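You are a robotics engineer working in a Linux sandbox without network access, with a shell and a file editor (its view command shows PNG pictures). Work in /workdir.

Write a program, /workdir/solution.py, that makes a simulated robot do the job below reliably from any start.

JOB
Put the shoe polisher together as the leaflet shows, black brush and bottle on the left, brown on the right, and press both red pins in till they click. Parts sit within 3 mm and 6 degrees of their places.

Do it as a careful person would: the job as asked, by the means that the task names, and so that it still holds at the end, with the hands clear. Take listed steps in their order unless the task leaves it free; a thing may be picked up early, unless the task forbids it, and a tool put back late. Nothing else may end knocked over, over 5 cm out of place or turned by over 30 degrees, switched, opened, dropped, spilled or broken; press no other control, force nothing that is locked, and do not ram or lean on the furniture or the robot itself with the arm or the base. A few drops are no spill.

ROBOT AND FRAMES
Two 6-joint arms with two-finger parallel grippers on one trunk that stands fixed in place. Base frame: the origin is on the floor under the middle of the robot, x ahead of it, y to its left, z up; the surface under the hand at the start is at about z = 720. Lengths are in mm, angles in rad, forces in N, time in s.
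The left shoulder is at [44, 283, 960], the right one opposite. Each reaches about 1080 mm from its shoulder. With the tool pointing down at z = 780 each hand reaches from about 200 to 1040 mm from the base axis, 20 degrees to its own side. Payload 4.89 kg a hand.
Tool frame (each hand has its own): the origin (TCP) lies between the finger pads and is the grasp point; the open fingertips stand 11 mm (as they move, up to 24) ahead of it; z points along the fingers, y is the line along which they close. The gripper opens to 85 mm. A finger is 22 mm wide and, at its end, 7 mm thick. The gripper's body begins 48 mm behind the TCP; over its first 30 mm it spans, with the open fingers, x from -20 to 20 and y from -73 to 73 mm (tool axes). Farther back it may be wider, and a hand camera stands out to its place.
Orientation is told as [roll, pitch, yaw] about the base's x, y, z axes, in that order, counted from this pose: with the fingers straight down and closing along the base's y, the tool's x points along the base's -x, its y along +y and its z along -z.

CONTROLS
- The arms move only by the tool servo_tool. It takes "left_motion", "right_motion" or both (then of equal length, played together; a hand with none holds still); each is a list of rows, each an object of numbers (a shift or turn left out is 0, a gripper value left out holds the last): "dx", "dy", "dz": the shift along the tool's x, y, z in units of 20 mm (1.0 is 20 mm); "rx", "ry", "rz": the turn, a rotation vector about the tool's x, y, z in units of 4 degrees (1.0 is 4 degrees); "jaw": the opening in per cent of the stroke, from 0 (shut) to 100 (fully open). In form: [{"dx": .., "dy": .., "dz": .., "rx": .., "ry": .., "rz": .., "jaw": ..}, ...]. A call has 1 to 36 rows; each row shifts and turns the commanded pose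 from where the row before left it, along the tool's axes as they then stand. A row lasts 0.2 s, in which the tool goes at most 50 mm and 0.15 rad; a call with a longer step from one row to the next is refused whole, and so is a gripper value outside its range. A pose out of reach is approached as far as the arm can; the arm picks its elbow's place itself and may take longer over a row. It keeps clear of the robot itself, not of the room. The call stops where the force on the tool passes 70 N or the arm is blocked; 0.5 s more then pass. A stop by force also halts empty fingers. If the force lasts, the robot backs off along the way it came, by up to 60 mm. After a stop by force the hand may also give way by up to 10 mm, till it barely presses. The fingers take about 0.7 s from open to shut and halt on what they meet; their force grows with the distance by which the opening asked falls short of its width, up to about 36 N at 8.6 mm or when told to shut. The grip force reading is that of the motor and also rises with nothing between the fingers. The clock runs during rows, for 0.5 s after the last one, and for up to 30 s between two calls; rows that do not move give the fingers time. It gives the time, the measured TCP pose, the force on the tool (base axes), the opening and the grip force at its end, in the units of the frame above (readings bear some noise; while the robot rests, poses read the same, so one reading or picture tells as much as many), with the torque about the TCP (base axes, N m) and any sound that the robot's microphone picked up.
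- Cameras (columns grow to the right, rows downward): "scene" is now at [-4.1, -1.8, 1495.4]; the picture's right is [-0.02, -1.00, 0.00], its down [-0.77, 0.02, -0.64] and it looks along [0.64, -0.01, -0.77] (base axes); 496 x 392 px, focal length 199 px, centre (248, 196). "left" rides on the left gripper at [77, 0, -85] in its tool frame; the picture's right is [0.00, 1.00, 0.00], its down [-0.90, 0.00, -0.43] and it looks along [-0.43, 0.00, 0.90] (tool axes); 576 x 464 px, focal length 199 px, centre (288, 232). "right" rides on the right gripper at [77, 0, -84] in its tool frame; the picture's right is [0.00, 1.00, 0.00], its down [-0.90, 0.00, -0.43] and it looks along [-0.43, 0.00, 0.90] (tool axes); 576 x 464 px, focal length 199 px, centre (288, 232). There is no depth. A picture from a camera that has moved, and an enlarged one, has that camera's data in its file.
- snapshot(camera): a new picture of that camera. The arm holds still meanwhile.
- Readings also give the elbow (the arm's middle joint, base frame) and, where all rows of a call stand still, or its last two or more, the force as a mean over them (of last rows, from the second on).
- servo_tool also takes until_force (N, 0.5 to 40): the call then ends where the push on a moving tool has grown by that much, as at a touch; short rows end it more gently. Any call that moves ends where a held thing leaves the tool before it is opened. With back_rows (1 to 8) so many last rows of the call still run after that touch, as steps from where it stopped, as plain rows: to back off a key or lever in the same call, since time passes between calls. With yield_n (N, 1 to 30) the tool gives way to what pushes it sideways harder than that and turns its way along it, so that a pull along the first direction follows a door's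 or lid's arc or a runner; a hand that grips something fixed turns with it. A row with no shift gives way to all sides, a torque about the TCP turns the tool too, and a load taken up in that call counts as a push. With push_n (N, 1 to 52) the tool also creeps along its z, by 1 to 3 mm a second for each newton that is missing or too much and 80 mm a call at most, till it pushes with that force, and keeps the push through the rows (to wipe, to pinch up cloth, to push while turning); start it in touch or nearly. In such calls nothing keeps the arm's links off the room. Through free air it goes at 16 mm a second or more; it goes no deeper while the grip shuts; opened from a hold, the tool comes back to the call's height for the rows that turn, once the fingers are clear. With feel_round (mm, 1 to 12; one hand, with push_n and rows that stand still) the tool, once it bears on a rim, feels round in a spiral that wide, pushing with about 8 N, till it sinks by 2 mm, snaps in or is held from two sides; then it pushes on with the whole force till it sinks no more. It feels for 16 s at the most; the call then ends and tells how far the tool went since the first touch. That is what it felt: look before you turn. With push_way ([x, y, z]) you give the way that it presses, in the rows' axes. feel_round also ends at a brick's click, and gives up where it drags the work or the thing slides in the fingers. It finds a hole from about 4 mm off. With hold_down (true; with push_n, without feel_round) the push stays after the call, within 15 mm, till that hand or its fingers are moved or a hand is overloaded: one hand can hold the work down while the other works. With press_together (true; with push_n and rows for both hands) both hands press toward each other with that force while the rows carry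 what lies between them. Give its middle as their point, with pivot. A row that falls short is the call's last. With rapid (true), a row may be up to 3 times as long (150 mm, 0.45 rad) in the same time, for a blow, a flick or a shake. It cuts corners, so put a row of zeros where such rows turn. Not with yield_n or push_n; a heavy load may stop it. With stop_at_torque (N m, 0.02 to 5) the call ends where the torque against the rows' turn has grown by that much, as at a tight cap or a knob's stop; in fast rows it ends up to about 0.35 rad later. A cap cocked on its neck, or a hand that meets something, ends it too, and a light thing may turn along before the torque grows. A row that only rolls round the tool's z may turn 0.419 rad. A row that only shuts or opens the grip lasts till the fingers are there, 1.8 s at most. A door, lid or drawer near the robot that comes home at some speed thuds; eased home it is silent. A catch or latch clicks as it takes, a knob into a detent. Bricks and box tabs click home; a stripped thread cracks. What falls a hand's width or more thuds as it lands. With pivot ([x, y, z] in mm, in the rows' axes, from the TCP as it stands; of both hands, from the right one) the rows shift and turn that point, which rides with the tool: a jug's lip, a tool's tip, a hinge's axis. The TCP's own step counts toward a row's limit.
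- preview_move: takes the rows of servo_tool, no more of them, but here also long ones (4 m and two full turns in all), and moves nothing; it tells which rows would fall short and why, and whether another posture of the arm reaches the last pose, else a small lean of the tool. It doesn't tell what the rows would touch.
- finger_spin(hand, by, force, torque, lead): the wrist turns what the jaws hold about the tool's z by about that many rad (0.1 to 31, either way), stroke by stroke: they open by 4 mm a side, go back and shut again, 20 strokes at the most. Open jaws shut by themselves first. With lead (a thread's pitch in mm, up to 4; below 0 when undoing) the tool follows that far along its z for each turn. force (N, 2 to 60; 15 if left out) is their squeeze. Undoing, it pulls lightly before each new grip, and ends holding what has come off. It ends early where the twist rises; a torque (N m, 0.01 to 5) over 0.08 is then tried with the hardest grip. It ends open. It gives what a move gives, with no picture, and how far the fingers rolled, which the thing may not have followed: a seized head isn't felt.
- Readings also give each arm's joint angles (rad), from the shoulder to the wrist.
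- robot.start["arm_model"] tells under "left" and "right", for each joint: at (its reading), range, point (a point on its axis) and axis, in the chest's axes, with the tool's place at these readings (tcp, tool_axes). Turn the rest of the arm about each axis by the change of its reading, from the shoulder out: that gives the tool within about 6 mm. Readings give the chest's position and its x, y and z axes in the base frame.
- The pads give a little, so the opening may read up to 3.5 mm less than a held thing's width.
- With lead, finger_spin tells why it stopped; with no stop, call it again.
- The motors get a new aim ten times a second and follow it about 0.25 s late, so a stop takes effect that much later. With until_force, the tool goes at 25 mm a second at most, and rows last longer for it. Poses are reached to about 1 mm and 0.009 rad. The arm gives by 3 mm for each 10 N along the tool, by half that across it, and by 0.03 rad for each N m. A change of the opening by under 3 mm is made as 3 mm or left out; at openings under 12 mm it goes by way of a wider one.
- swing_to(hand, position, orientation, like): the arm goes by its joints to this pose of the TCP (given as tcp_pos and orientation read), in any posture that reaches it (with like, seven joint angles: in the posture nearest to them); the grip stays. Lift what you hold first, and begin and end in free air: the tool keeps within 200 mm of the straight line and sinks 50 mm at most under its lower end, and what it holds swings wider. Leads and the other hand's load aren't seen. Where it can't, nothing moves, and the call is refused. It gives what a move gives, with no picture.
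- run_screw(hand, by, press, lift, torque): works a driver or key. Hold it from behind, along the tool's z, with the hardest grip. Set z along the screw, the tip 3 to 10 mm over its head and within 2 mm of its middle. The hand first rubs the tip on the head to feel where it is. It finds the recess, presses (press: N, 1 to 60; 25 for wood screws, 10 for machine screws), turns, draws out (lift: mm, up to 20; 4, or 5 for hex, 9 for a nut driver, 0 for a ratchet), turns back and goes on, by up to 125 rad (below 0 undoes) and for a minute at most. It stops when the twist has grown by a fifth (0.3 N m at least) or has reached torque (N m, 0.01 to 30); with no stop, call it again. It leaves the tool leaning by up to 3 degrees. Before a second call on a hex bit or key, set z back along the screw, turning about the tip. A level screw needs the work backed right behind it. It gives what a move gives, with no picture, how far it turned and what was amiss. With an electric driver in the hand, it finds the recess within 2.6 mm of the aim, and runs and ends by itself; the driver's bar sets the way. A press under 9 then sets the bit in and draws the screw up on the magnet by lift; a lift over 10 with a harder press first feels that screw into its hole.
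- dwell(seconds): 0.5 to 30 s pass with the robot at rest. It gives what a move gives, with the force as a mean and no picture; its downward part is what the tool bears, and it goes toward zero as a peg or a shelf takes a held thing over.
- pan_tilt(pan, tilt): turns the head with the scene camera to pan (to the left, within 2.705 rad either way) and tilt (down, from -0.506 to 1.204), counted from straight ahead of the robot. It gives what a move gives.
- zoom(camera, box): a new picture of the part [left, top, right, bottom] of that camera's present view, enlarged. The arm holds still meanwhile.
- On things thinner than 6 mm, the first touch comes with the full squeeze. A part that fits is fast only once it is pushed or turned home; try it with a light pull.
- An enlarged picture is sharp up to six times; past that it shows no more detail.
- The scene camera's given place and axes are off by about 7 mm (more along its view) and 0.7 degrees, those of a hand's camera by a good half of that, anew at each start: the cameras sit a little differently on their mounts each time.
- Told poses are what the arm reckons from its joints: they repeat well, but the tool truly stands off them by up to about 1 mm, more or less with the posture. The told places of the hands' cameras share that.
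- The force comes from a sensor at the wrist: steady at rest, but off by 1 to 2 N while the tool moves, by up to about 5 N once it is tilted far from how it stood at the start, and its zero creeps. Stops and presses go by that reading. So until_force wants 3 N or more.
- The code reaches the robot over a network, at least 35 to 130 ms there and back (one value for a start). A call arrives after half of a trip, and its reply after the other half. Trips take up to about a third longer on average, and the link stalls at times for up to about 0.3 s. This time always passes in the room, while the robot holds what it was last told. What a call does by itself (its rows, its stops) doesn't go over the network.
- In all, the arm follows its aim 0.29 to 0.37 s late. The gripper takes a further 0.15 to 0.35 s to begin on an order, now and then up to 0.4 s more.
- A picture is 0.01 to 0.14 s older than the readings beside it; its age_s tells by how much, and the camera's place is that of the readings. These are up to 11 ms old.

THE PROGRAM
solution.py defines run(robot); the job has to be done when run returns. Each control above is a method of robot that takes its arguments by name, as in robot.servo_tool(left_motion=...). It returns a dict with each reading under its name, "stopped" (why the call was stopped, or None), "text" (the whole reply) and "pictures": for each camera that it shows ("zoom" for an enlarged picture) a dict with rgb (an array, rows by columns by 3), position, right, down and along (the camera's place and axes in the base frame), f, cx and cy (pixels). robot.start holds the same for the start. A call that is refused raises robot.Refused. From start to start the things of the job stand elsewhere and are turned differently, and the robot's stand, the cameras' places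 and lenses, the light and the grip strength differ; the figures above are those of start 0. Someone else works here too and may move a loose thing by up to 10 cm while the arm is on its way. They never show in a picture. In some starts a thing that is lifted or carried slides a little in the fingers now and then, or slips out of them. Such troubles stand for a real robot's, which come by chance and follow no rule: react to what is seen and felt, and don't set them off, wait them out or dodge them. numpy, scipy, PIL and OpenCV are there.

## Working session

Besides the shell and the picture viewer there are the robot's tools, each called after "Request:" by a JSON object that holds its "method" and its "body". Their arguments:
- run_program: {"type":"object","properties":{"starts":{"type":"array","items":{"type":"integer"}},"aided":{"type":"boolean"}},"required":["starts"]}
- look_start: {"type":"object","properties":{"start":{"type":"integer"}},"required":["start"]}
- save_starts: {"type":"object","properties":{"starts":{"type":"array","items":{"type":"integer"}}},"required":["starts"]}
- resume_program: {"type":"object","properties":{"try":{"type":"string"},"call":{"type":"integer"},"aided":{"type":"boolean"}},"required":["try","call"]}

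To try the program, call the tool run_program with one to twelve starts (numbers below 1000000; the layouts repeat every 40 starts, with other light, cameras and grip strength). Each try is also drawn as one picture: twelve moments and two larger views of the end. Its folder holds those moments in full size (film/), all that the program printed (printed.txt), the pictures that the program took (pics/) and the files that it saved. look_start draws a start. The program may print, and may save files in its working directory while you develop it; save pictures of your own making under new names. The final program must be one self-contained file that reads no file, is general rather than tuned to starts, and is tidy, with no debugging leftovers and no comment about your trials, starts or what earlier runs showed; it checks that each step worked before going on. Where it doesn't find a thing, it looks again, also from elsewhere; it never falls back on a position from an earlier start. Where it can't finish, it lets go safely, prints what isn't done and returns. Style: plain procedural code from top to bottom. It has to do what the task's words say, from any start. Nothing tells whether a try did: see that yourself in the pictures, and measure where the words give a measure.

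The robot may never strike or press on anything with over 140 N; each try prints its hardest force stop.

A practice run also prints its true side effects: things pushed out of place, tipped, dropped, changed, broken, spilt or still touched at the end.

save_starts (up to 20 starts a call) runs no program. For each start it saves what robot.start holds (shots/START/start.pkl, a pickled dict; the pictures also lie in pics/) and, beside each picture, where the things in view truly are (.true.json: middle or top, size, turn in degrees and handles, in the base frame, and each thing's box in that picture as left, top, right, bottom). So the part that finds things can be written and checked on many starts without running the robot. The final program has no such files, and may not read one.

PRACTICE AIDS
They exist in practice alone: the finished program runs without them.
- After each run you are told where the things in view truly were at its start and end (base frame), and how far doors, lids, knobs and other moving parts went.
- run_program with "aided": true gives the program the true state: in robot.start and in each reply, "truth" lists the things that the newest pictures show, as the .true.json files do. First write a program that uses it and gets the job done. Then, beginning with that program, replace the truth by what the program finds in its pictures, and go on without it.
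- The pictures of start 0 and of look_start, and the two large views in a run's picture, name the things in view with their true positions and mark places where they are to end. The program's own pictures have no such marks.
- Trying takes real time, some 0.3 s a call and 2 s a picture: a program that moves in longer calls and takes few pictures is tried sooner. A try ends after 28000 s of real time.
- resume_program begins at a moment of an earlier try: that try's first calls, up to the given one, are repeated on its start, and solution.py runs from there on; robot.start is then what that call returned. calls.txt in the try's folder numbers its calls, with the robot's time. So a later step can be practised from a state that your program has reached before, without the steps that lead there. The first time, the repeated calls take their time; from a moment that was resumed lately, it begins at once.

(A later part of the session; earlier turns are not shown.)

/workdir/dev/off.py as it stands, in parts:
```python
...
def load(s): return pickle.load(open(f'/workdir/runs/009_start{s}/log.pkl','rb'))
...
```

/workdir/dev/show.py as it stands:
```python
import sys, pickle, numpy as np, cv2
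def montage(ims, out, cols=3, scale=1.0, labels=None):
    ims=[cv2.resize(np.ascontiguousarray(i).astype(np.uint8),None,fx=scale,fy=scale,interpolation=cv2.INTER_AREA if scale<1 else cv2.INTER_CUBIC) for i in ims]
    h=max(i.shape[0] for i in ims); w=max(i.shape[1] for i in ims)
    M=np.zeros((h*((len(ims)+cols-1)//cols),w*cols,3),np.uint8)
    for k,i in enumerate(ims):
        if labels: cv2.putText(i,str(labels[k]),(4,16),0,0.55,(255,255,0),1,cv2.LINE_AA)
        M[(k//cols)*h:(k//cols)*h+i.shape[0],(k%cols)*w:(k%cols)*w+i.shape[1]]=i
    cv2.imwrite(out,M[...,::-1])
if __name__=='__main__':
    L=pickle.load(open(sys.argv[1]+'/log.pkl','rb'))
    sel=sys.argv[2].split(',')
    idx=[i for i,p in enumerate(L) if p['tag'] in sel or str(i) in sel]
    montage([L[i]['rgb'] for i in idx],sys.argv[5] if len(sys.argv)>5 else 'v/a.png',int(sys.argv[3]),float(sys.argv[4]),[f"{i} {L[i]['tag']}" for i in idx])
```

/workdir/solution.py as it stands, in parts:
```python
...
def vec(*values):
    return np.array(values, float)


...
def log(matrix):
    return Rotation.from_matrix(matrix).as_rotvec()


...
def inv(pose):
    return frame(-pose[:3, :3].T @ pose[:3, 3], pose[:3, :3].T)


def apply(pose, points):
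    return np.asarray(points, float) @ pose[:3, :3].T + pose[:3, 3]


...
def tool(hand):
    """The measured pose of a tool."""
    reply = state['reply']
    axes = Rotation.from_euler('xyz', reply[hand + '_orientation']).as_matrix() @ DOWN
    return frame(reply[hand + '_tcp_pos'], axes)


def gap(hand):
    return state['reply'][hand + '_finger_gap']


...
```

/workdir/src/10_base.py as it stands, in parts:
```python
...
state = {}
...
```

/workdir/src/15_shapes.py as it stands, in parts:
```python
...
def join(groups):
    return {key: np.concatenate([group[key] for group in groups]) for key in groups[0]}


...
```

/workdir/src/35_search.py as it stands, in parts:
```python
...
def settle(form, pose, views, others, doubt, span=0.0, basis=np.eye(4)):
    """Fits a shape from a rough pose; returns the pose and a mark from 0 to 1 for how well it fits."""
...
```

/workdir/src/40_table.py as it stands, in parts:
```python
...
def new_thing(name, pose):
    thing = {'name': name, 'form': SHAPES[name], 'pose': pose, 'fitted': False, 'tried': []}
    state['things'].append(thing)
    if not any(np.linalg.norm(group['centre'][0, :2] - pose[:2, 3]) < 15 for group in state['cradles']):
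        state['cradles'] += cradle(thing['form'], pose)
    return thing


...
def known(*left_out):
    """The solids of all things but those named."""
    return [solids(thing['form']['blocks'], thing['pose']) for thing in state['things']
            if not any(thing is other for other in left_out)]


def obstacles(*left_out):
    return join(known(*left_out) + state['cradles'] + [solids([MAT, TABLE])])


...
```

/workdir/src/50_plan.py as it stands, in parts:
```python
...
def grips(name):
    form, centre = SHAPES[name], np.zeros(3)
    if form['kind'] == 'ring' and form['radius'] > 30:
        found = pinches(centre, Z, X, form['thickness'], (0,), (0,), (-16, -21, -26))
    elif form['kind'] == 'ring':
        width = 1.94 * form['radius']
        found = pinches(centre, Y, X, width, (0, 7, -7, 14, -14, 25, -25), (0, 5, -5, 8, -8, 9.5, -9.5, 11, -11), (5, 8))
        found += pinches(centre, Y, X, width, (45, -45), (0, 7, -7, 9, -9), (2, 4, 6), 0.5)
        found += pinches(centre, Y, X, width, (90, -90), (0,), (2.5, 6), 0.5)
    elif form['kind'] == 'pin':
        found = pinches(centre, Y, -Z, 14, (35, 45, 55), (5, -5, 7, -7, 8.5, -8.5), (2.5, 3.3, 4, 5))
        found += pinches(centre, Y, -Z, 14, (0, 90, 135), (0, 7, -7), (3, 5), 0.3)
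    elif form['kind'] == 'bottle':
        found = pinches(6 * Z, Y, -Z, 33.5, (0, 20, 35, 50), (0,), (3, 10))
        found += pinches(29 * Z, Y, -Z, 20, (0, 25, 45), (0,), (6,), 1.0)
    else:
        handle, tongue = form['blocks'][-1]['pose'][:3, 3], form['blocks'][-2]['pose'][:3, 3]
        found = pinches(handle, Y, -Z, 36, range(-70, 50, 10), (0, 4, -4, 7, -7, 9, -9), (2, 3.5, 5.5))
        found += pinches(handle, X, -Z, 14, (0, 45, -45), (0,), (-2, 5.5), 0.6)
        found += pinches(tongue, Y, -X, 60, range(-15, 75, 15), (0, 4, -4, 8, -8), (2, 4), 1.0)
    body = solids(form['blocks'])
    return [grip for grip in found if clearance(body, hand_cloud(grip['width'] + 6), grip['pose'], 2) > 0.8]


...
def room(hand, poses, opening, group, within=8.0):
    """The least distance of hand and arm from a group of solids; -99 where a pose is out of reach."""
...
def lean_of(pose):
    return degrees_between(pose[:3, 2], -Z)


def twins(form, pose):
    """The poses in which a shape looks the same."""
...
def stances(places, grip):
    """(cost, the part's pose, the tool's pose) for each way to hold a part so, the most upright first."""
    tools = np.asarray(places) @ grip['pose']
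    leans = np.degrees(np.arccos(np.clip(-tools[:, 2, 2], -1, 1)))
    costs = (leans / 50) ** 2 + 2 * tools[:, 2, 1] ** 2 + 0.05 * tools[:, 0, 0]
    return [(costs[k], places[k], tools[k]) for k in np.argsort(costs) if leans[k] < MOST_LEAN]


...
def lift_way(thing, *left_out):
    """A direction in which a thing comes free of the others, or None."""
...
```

```bash
cd /workdir; cat > dev/t_dbg.py <<'E'
exec(open('/workdir/dev/off.py').read())
for s in (3,4,6,12):
    W,B=pickle.load(open(f'/workdir/dev/world{s}.pkl','rb')); state.update(base=B,things=[],cradles=[])
    for n,p in W: new_thing(n,p)
    for t in state['things']:
        if t['name']=='spacer':
            print(s,t['pose'][:3,3],t['pose'][:3,2],lift_way(t))
            around=obstacles(t); src=twins(t['form'],t['pose'])
            for g in grips('spacer')[:400:40]:
                picks=stances(src,g)
                if picks:
                    print('   ',g['pose'][:3,3],[round(room('right' if t['pose'][1,3]<0 else 'left',[p[2]],g['width'],around),1) for p in picks[:4]])
E
OMP_NUM_THREADS=1 timeout 100 python3 dev/t_dbg.py | head -60; cat v/p2.txt
```

```text
3 [-14.63 389.71  11.73] [-0.01 -1.   -0.03] [0. 0. 1.]
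    [-19.37   0.     0.  ] [0.4, 0.4, -4.1, -3.0]
    [-18.61   0.    -7.32] [-0.5, -1.5, -3.9, -3.0]
    [-16.86   0.   -12.45] [-2.1, -2.6, -4.0, -2.8]
    [-13.54   0.   -16.8 ] [-2.6, -3.0, -4.4, -4.4]
    [-17.88   0.    13.28] [-0.5, -1.4, -3.9, -3.0]
    [-17.58   0.    -9.54] [-2.1, -2.6, -2.8, -4.0]
    [-14.17   0.   -15.44] [-2.8, -2.6, -4.4, -4.4]
    [ -8.04   0.   -20.77] [-4.1, -4.5, -4.5, -4.5]
3 [ -14.21 -390.13   11.39] [ 0.01 -1.    0.03] [0. 0. 1.]
    [-19.37   0.     0.  ] [0.1, 0.1, -3.6, -3.0]
    [-18.61   0.    -7.32] [-0.9, -1.7, -3.6, -2.9]
    [-16.86   0.   -12.45] [-2.4, -2.6, -3.6, -2.9]
    [-13.54   0.   -16.8 ] [-3.0, -2.9, -4.4, -4.4]
    [-17.88   0.    13.28] [-0.9, -1.7, -3.6, -3.0]
    [-17.58   0.    -9.54] [-2.2, -2.6, -3.0, -3.6]
    [-14.17   0.   -15.44] [-2.9, -2.7, -4.5, -4.5]
    [ -8.04   0.   -20.77] [-4.2, -4.4, -4.5, -4.5]
4 [-14.67 390.04  12.05] [-0.01 -1.   -0.02] [0. 0. 1.]
    [-19.37   0.     0.  ] [0.9, 0.9, -3.4, -2.7]
    [-18.61   0.    -7.32] [-0.5, -0.9, -3.4, -2.9]
    [-16.86   0.   -12.45] [-2.1, -2.5, -3.4, -3.0]
    [-13.54   0.   -16.8 ] [-2.6, -2.6, -4.4, -4.4]
    [-17.88   0.    13.28] [-0.4, -0.8, -3.4, -3.0]
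    [-17.58   0.    -9.54] [-2.1, -2.4, -3.0, -3.4]
    [-14.17   0.   -15.44] [-2.9, -3.0, -4.4, -4.4]
    [ -8.04   0.   -20.77] [-4.2, -5.3, -4.5, -4.5]
4 [ -14.45 -390.08   11.3 ] [ 0.01 -1.    0.03] [0. 0. 1.]
    [-19.37   0.     0.  ] [-0.1, -0.1, -3.7, -3.0]
    [-18.61   0.    -7.32] [-1.0, -1.8, -3.5, -2.9]
    [-16.86   0.   -12.45] [-2.4, -2.6, -3.6, -3.0]
    [-13.54   0.   -16.8 ] [-3.0, -2.8, -4.4, -4.4]
    [-17.88   0.    13.28] [-0.9, -1.8, -3.6, -2.9]
    [-17.58   0.    -9.54] [-2.2, -2.6, -3.0, -3.6]
    [-14.17   0.   -15.44] [-2.8, -2.8, -4.5, -4.5]
    [ -8.04   0.   -20.77] [-4.2, -4.3, -4.5, -4.5]
6 [-14.65 390.02  11.88] [-0.01 -1.   -0.02] [0. 0. 1.]
    [-19.37   0.     0.  ] [0.7, 0.7, -3.8, -2.9]
    [-18.61   0.    -7.32] [-0.6, -1.1, -3.7, -3.0]
    [-16.86   0.   -12.45] [-2.2, -2.5, -3.7, -2.9]
    [-13.54   0.   -16.8 ] [-2.6, -2.8, -4.4, -4.4]
    [-17.88   0.    13.28] [-0.5, -1.1, -3.7, -3.0]
    [-17.58   0.    -9.54] [-2.1, -2.6, -2.8, -3.7]
    [-14.17   0.   -15.44] [-2.8, -2.8, -4.4, -4.4]
    [ -8.04   0.   -20.77] [-4.1, -4.2, -4.5, -4.5]
6 [ -14.59 -390.2    11.36] [ 0.01 -1.    0.02] [0. 0. 1.]
    [-19.37   0.     0.  ] [0.1, 0.1, -3.0, -3.2]
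    [-18.61   0.    -7.32] [-1.0, -1.7, -3.2, -2.9]
    [-16.86   0.   -12.45] [-2.5, -2.6, -3.2, -3.0]
    [-13.54   0.   -16.8 ] [-3.0, -2.9, -4.5, -4.5]
    [-17.88   0.    13.28] [-1.0, -1.7, -3.2, -3.0]
    [-17.58   0.    -9.54] [-2.3, -2.6, -3.0, -3.2]
    [-14.17   0.   -15.44] [-2.8, -2.7, -4.4, -4.4]
    [ -8.04   0.   -20.77] [-4.2, -4.4, -4.5, -4.5]
12 [ -14.93 -389.62   12.23] [ 0.01 -1.    0.01] [0. 0. 1.]
    [-19.37   0.     0.  ] [1.1, 1.1, -4.0, -2.7]
    [-18.61   0.    -7.32] [-0.3, -0.7, -4.1, -3.0]
    [-16.86   0.   -12.45] [-1.9, -2.2, -4.1, -2.8]
    [-13.54   0.   -16.8 ] [-2.6, -2.6, -4.5, -4.5]
    [-17.88   0.    13.28] [-0.3, -0.6, -4.1, -3.0]
12 x599: fl:l0.6 fl:r0.6 bl:l0.7 br:r0.7 sp:r1.5/1/0(75s) spacer:NONE(1,83s) bu:l0.5 bu:r0.5 fl:l1.6/7/7 fl:r1.3/6/7 [pin aside l1.2/4/0(7s) to [-170.  420.]] pi:l2.5/45/45 [brown bottle aside r-0.1 to [-155. -240.]] pi:r2.7/39/55 bl:l-0.0 br:r0.1 [guard aside r2.1/10/10(5s) to [-140. -240.]] gu:r1.5/45/20(2s) guard:NONE(1,3s) 183s
```

```bash
cd /workdir; sed -i 's/9.5, -9.5, 11, -11), (5, 8))/9.5, -9.5, 11, -11), (3, 5, 8))/' src/50_plan.py
export OMP_NUM_THREADS=1; (timeout 280 python3 dev/t_plan.py 3 4 6 7 8 > v/p1.txt 2>&1 &  timeout 280 python3 dev/t_plan.py 12 14 15 16 18 19 > v/p2.txt 2>&1; wait); cat v/p1.txt v/p2.txt
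```

```text
3 x650: fl:l0.6 fl:r0.9 bl:l0.7 [guard aside r1.1/23/25 to [-140. -180.]] br:r0.7 sp:l1.2/2/0(2s) sp:r1.3/2/0(2s) bu:l0.5 bu:r0.5 fl:l1.2/7/7(2s) fl:r1.2/6/7(3s) [pin aside r0.8(7s) to [-170. -420.]] pi:l3.3/45/45(2s) pin:NONE(0,0s) bl:l-0.1 br:r0.1 gu:r2.3/54/10 gu:r1.5/45/20 23s
4 x600: fl:l0.9/0/0 [guard aside r1.7/32/25(3s) to [-140. -180.]] fl:r1.2/12/7(2s) [guard aside l1.3/25/25 to [-140.   90.]] bl:l0.7 br:r0.7 sp:l1.2/1/0(3s) sp:r1.3/2/0(3s) bu:l0.5 bu:r0.5 fl:l1.2/7/7(3s) fl:r1.2/6/7(3s) pi:l2.6/49/45 pi:r3.1/50/45 bl:l-0.0 br:r0.1 gu:l1.5/45/20 gu:r1.5/45/20 21s
6 x649: fl:l0.6 fl:r0.7 bl:l0.7 br:r0.7 sp:l1.2/1/0(3s) sp:r1.3/1/0(3s) bu:l0.5 bu:r0.5 fl:l1.2/7/7(3s) fl:r1.2/6/7(3s) pi:l2.4/44/45 pin:NONE(0,0s) bl:l-0.0 br:r0.1 [guard aside l1.9/27/25(2s) to [-140.  240.]] gu:l1.5/45/20 gu:r1.7/30/40 15s
7 x749: fl:l0.6 fl:r0.7 bl:l0.7 br:r0.7 sp:l1.2/1/0(2s) sp:r1.3/1/0(2s) bu:l0.5 bu:r0.5 fl:l1.2/6/7(2s) fl:r1.3/7/7(3s) pi:l2.5/46/45 pi:r2.5/46/45 bl:l-0.1 br:r0.1 [guard aside r1.1/19/25(6s) to [-140. -240.]] gu:r1.8/55/10(4s) guard:NONE(1,5s) 28s
8 x700: fl:l0.6 fl:r0.7 bl:l0.7 br:r0.7 [guard aside l3.3/54/55(10s) to [-140.  -90.]] sp:l1.2/1/0(2s) sp:r1.3/1/0(3s) bu:l0.5 bu:r0.5 fl:l1.2/5/7(2s) fl:r1.3/7/7(3s) pi:l2.5/47/45 pi:r2.3/42/45 bl:l-0.0 br:r0.1 gu:l1.6/45/20 [guard aside r2.0/5/10 to [-140. -240.]] gu:r1.5/45/20 24s
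12 x599: fl:l0.6 fl:r0.6 bl:l0.7 br:r0.7 sp:l1.3/2/0(3s) sp:r1.2/1/0(2s) bu:l0.5 bu:r0.5 fl:l1.3/7/7(3s) fl:r1.2/6/7(3s) pi:l3.0/39/55 [brown bottle aside r-0.1 to [-155. -240.]] pi:r2.7/39/55 bl:l-0.0 br:r0.1 [guard aside r2.1/10/10(5s) to [-140. -240.]] gu:r1.5/45/20(2s) guard:NONE(1,3s) 24s
14 x800: fl:l0.7 fl:r0.7 bl:l0.7 br:r0.7 sp:l1.3/2/0 sp:r1.2/1/0 bu:l0.5 bu:r0.5 fl:l1.3/7/7(2s) fl:r1.2/7/7(2s) pi:l2.8/48/45 [pin aside r1.3/1/0(7s) to [-170. -330.]] pi:r2.4/45/45 black b:NONE(0,0s) br:r-0.1 [guard aside l2.4/11/10(5s) to [-140.   30.]] gu:l2.2/55/10 guard:NONE(1,6s) 28s
15 x700: fl:l0.6 [guard aside r1.1/15/25 to [-140. -150.]] fl:r0.7 bl:l0.7 br:r0.7 sp:l1.2/2/0(3s) sp:r1.2/0/0(3s) bu:l0.5 bu:r0.5 fl:l1.2/7/7(3s) fl:r1.2/7/7(3s) pi:l2.5/47/45 pi:r2.5/47/45 black b:NONE(0,0s) br:r-0.1 [guard aside l2.2/6/10 to [-140.  240.]] gu:l1.5/45/20 gu:r1.5/45/20 17s
16 x749: fl:r0.8(2s) fl:r0.7 bl:l0.7 br:r1.1/30/0 sp:l1.3/2/0(2s) sp:r1.2/0/0(2s) bu:l0.5 bu:r0.5 fl:r2.1/7/31(3s) flange:NONE(0,0s) pi:l2.8/35/55 pi:r2.6/34/55 bl:l-0.0 br:r0.1 gu:l1.4/40/20 gu:r0.2 12s
18 x650: fl:l0.7 fl:r0.7 bl:l0.7 br:r0.7 sp:l1.2/2/0(2s) sp:r1.3/3/0(3s) bu:l0.5 bu:r0.5 fl:l1.2/6/7(3s) fl:r1.3/7/7(3s) pi:l2.6/55/35 [brown bottle aside r-0.1 to [-155. -300.]] pi:r2.5/33/55 bl:l-0.0 br:r0.1 [guard aside r4.0/53/55(8s) to [-140. -240.]] gu:r1.5/45/20(3s) guard:NONE(1,5s) 31s
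19 x798: fl:l0.6 fl:r0.7 bl:l0.7 br:r0.9/1/0 sp:l1.2/0/0(2s) sp:r1.2/3/0(2s) bu:l0.5 bu:r0.5 fl:l1.2/7/7(2s) fl:r1.2/6/7(2s) [black bottle aside l-0.1 to [-155.  180.]] pi:l2.7/50/45 pi:r2.4/44/45 bl:l-0.1 br:r0.1 gu:r0.5(4s) guard:NONE(1,4s) 20s
```

```bash
cd /workdir; cat > dev/wrap.py <<'E'


# ======================= development wrapper (never part of the final program)
import pickle, sys, traceback, time as _time
LOG, TRACE = [], []
np.set_printoptions(suppress=True, precision=1, linewidth=200)
NAME = {'metal flange': 'flange', 'black brush wheel': 'black brush', 'brown brush wheel': 'brown brush', 'yellow spacer': 'spacer',
        'felt buff': 'buff', 'black cream bottle': 'black bottle', 'brown cream bottle': 'brown bottle',
        'green splash guard': 'guard', 'red locking pin': 'pin'}
DEV = {'truth': None, 'calls': 0}


def note(*a):
    TRACE.append(f"[{DEV['calls']:4d} {state['reply']['time_s']:6.1f}] " + ' '.join(str(x) for x in a))


def snapshot_state():
    return {'base': {k: v.copy() for k, v in state['base'].items()}, 'mount': {k: v.copy() for k, v in state['mount'].items()},
            'seat': state.get('seat'), 'aim': dict(state.get('aim', {})), 'cradles': list(state['cradles']),
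            'reply': {k: v for k, v in state['reply'].items() if k not in ('pictures', 'truth')},
            'things': [{k: (list(v) if k == 'tried' else v) for k, v in t.items() if k != 'form'} for t in state['things']]}


class Spy:
    def __init__(self, robot):
        self._r = robot; self.start = robot.start; self.Refused = robot.Refused

    def __getattr__(self, name):
        f = getattr(self._r, name)
        def call(**kw):
            DEV['calls'] += 1
            r = f(**kw)
            if r.get('truth') and r.get('pictures'): DEV['truth'] = r['truth']
            if name == 'zoom': DEV['pic'] = next(iter(r['pictures'].values()))
            return r
        return call


def truth_near(thing, pose=None):
    pose = thing['pose'] if pose is None else pose
    T = [t for t in DEV['truth'] or [] if NAME.get(t['name']) == thing['name']]
    if not T: return ''
    p = pose[:3, 3] if thing['name'] != 'pin' else apply(pose, -10 * Z)
    M = state['base']['left'][:3, 3].copy(); M[2] = 729
    if 'M' not in DEV:
        F = np.array([t['centre'] for t in DEV.get('first', []) if 'spacer' in t['name']])
        DEV['M'] = vec(F[:, 0].mean() + 15, F[:, 1].mean(), 729) if len(F) == 2 else M
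    M = DEV['M']
    t = min(T, key=lambda t: np.linalg.norm(vec(*t['centre']) - M - p))
    return f"(truth-est {vec(*t['centre']) - M - p} tilt {t.get('tilt')})"


def wrap(name):
    def deco(g):
        f = globals()[name]
        globals()[name] = lambda *a, **k: g(f, *a, **k)
    return deco


def caller():
    return '<'.join([fr.name for fr in traceback.extract_stack() if fr.name not in ('_', '<lambda>', 'caller', 'run', 'call', '<module>', '<listcomp>', '<genexpr>', 'move', 'play')][::-1][:3])


@wrap('look')
def _(f, camera, *a, **k):
    view = f(camera, *a, **k)
    pic = dict(DEV['pic']); pic['rgb'] = np.asarray(pic['rgb'], np.uint8)
    LOG.append({**pic, 'tag': caller(), 'hand': camera, 'truth': DEV['truth'], 'state': snapshot_state(), 'screens': view['screens']})
    view['index'] = len(LOG) - 1
    if camera == 'scene' and len([t for t in DEV['truth'] or [] if 'spacer' in t['name']]) == 2: DEV.setdefault('first', DEV['truth'])
    note('look', len(LOG) - 1, camera, LOG[-1]['tag'])
    return view


@wrap('play')
def _(f, hand, poses, opening=None, **options):
    out = f(hand, poses, opening, **options); r = state['reply']
    extra = [l for l in r['text'].split('\n') if not l.startswith(('left', 'right', 'chest', 'head', 'time_s', 'The last', 'truth')) and l.strip()]
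    note(' ', hand[0], caller(), len(poses), 'rows', '' if opening is None else f'jaw{opening:.0f}', options or '', 'p', tool(hand)[:3, 3], 'miss', tool(hand)[:3, 3] - poses[-1][:3, 3],
         'F', r[hand + '_contact_force'], 'gap', gap(hand), ' | '.join(extra)[:330])
    return out


@wrap('confirm')
def _(f, thing, views, *a, **k):
    was = thing['pose']; out = f(thing, views, *a, **k)
    mark = settle(thing['form'], thing['pose'], views, known(thing), (1, 1, 1, 1, 1, 1))[1]
    note('confirm', thing['name'], [v.get('index') for v in views], out, f'mark {mark:.2f}', thing['pose'][:3, 3], 'moved', thing['pose'][:3, 3] - was[:3, 3], 'axis', (thing['pose'][:3, 2] * 100).round(), truth_near(thing))
    return out


@wrap('measure_held')
def _(f, thing, job, *a, **k):
    was = job['held']; out = f(thing, job, *a, **k)
    note('held', thing['name'], 'change', job['held'][:3, 3] - was[:3, 3], np.degrees(log(job['held'][:3, :3] @ was[:3, :3].T)), truth_near(thing, tool(job['hand']) @ job['held']))
    return out


@wrap('next_move')
def _(f, *a, **k):
    t = _time.process_time(); snap = snapshot_state(); thing, job = f(*a, **k)
    PLANS.append(snap)
    note('PLAN', len(PLANS) - 1, f'{_time.process_time() - t:.1f}s', thing and (thing['name'], thing['pose'][:3, 3]),
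         job and (job['hand'], f"cost {job['cost']:.1f} lean {lean_of(job['pick']):.0f}/{lean_of(job['put']):.0f} to", job['to'][:3, 3], 'grip', inv(job['grip']['pose'])[:3, 3], job['opening'], job['release']))
    return thing, job


PLANS = []


@wrap('add_missing')
def _(f, *a, **k):
    t = _time.process_time(); had = list(state['things']); f(*a, **k)
    note('FOUND', f'{_time.process_time() - t:.1f}s', 'missing', {n: c - sum(t['name'] == n for t in state['things']) for n, c in KIT.items() if c != sum(t['name'] == n for t in state['things'])})
    DEV['truth'] = LOG[-1]['truth']
    for thing in state['things']:
        if not any(thing is h for h in had): note('     ', thing['name'], thing['pose'][:3, 3], (thing['pose'][:3, 2] * 100).round(), truth_near(thing))


_print = print
def print(*a):
    note('PRINT', *a); _print(*a)


@wrap('run')
def _(f, robot):
    try:
        f(Spy(robot))
    except BaseException:
        TRACE.append(traceback.format_exc()); _print(traceback.format_exc()[-1500:])
    open('trace.txt', 'w').write('\n'.join(TRACE) + '\n')
    pickle.dump({'pics': LOG, 'plans': PLANS, 'end': snapshot_state()}, open('log.pkl', 'wb'))
E
cat > build.sh <<'E'
#!/bin/bash
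# ./build.sh [dev]
cd /workdir; cat src/*.py | sed -e :a -e '/^\n*$/{$d;N;ba' -e '}' > solution.py
[ "$1" = dev ] && cat dev/wrap.py >> solution.py
[ -n "$2" ] && cat "$2" >> solution.py
python3 -c "import ast;ast.parse(open('solution.py').read())"; wc -l solution.py
E
chmod +x build.sh; ./build.sh dev; df -h /workdir | tail -1; ls runs
```

```text
1665 solution.py
/dev/vda        252G  1.9G   80G   3% /
002_start0
003_start0
004_start0
005_start0
006_start0
007_start2
008_start2
009_start1
009_start12
009_start14
009_start15
009_start16
009_start18
009_start19
009_start3
009_start4
009_start6
009_start7
009_start8
```

Request:
{"method": "run_program", "body": {"starts": [2], "aided": true}}

```text
start 2: the program ran to its end; ended at 0 s after 0 calls; force stops 0; side effects: none; picture: runs/010_start2/film.png
truly, at the start (base frame, mm): metal flange middle [685.0, 220.0, 747.0], turned 0.0 degrees; black brush wheel middle [795.0, 265.0, 772.0], turned 0.0 degrees; yellow spacer middle [685.0, 320.0, 742.0], turned 180.0 degrees; felt buff middle [795.0, 332.0, 771.0], turned 0.0 degrees; metal flange middle [685.0, 270.0, 747.0], turned 0.0 degrees; green splash guard middle [819.0, 173.0, 789.0], turned -90.0 degrees; black cream bottle middle [529.0, 171.0, 766.0], turned 147.0 degrees; metal flange middle [685.0, -360.0, 747.0], turned 0.0 degrees; brown brush wheel middle [795.0, -405.0, 772.0], turned 0.0 degrees; yellow spacer middle [685.0, -460.0, 742.0], turned 180.0 degrees; felt buff middle [795.0, -472.0, 771.0], turned 0.0 degrees; metal flange middle [685.0, -410.0, 747.0], turned 0.0 degrees; green splash guard middle [819.0, -313.0, 789.0], turned -90.0 degrees; brown cream bottle middle [645.0, -299.0, 766.0], turned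 -48.0 degrees; red locking pin middle [597.0, 330.0, 736.0], turned -81.0 degrees; red locking pin middle [604.0, -384.0, 736.0], turned 151.0 degrees
truly, at the end (base frame, mm): metal flange middle [685.0, 220.0, 747.0], turned 0.0 degrees; black brush wheel middle [795.0, 265.0, 772.0], turned 0.0 degrees; yellow spacer middle [685.0, 320.0, 742.0], turned 180.0 degrees; felt buff middle [795.0, 332.0, 771.0], turned 0.0 degrees; metal flange middle [685.0, 270.0, 747.0], turned 0.0 degrees; green splash guard middle [819.0, 173.0, 789.0], turned -90.0 degrees; black cream bottle middle [529.0, 171.0, 766.0], turned 147.0 degrees; metal flange middle [685.0, -360.0, 747.0], turned 0.0 degrees; brown brush wheel middle [795.0, -405.0, 772.0], turned 0.0 degrees; yellow spacer middle [685.0, -460.0, 742.0], turned 180.0 degrees; felt buff middle [795.0, -472.0, 771.0], turned 0.0 degrees; metal flange middle [685.0, -410.0, 747.0], turned 0.0 degrees; green splash guard middle [819.0, -313.0, 789.0], turned -90.0 degrees; brown cream bottle middle [645.0, -299.0, 766.0], turned -48.0 degrees; red locking pin middle [597.0, 330.0, 736.0], turned -81.0 degrees; red locking pin middle [604.0, -384.0, 736.0], turned 151.0 degrees
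Traceback (most recent call last):
  File "solution.py", line 1661, in _
    f(Spy(robot))
    ~^^^^^^^^^^^^
  File "solution.py", line 1524, in run
    if not find_polisher() or not survey():
           ~~~~~~~~~~~~~^^
  File "solution.py", line 868, in find_polisher
    park(hand)
    ~~~~^^^^^^
  File "solution.py", line 858, in park
    travel(hand, spot)
    ~~~~~~^^^^^^^^^^^^
  File "solution.py", line 1192, in travel
    stopped = move(hand, *route(hand, end, widest, load), opening=opening, rest=2)
                          ~~~~~^^^^^^^^^^^^^^^^^^^^^^^^^
  File "solution.py", line 1168, in route
    for height, pull in [(None, 0)] * (max(rises) == 0) + ways:
                        ~~~~~~~~~~~~^~~~~~~~~~~~~~~~~~~
TypeError: can't multiply sequence by non-int of type 'numpy.bool'
```

```bash
cd /workdir; sed -i 's/for height, pull in \[(None, 0)\] \* (max(rises) == 0) + ways:/for height, pull in ways if max(rises) else [(None, 0)] + ways:/' src/50_plan.py; ./build.sh dev
```

```text
1665 solution.py
```

Request:
{"method": "run_program", "body": {"starts": [2], "aided": true}}

```text
start 2: the program ran to its end; ended at 263 s after 127 calls; force stops 0; side effects: none; picture: runs/011_start2/film.png
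truly, at the start (base frame, mm): metal flange middle [685.0, 220.0, 747.0], turned 0.0 degrees; black brush wheel middle [795.0, 265.0, 772.0], turned 0.0 degrees; yellow spacer middle [685.0, 320.0, 742.0], turned 180.0 degrees; felt buff middle [795.0, 332.0, 771.0], turned 0.0 degrees; metal flange middle [685.0, 270.0, 747.0], turned 0.0 degrees; green splash guard middle [819.0, 173.0, 789.0], turned -90.0 degrees; black cream bottle middle [529.0, 171.0, 766.0], turned 147.0 degrees; metal flange middle [685.0, -360.0, 747.0], turned 0.0 degrees; brown brush wheel middle [795.0, -405.0, 772.0], turned 0.0 degrees; yellow spacer middle [685.0, -460.0, 742.0], turned 180.0 degrees; felt buff middle [795.0, -472.0, 771.0], turned 0.0 degrees; metal flange middle [685.0, -410.0, 747.0], turned 0.0 degrees; green splash guard middle [819.0, -313.0, 789.0], turned -90.0 degrees; brown cream bottle middle [645.0, -299.0, 766.0], turned -48.0 degrees; red locking pin middle [597.0, 330.0, 736.0], turned -81.0 degrees; red locking pin middle [604.0, -384.0, 736.0], turned 151.0 degrees
truly, at the end (base frame, mm): metal flange middle [700.0, 8.0, 795.0], turned 180.0 degrees; black brush wheel middle [795.0, 265.0, 772.0], turned 0.0 degrees; yellow spacer middle [685.0, 320.0, 742.0], turned 180.0 degrees; felt buff middle [795.0, 332.0, 771.0], turned 0.0 degrees; metal flange middle [685.0, 270.0, 747.0], turned 0.0 degrees; green splash guard middle [819.0, 173.0, 789.0], turned -90.0 degrees; black cream bottle middle [529.0, 171.0, 766.0], turned 147.0 degrees; metal flange middle [685.0, -360.0, 747.0], turned 0.0 degrees; brown brush wheel middle [795.0, -405.0, 772.0], turned 0.0 degrees; yellow spacer middle [685.0, -460.0, 742.0], turned 180.0 degrees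; felt buff middle [795.0, -472.0, 771.0], turned 0.0 degrees; metal flange middle [685.0, -410.0, 747.0], turned 0.0 degrees; green splash guard middle [819.0, -313.0, 789.0], turned -90.0 degrees; brown cream bottle middle [645.0, -299.0, 766.0], turned -48.0 degrees; red locking pin middle [597.0, 330.0, 736.0], turned -81.0 degrees; red locking pin middle [604.0, -384.0, 736.0], turned 151.0 degrees
flange 1 off by [0.9 1. ]
Not done: the flange on the right is not fitted.
Not done: the black brush on the left is not fitted.
Not done: the brown brush on the right is not fitted.
Not done: the spacer on the left is not fitted.
Not done: the spacer on the right is not fitted.
Not done: the buff on the left is not fitted.
Not done: the buff on the right is not fitted.
Not done: the flange on the left is not fitted.
Not done: the flange on the right is not fitted.
Not done: the pin on the left is not fitted.
Not done: the pin on the right is not fitted.
Not done: the black bottle on the left is not fitted.
Not done: the brown bottle on the right is not fitted.
Not done: the guard on the left is not fitted.
Not done: the guard on the right is not fitted.
```

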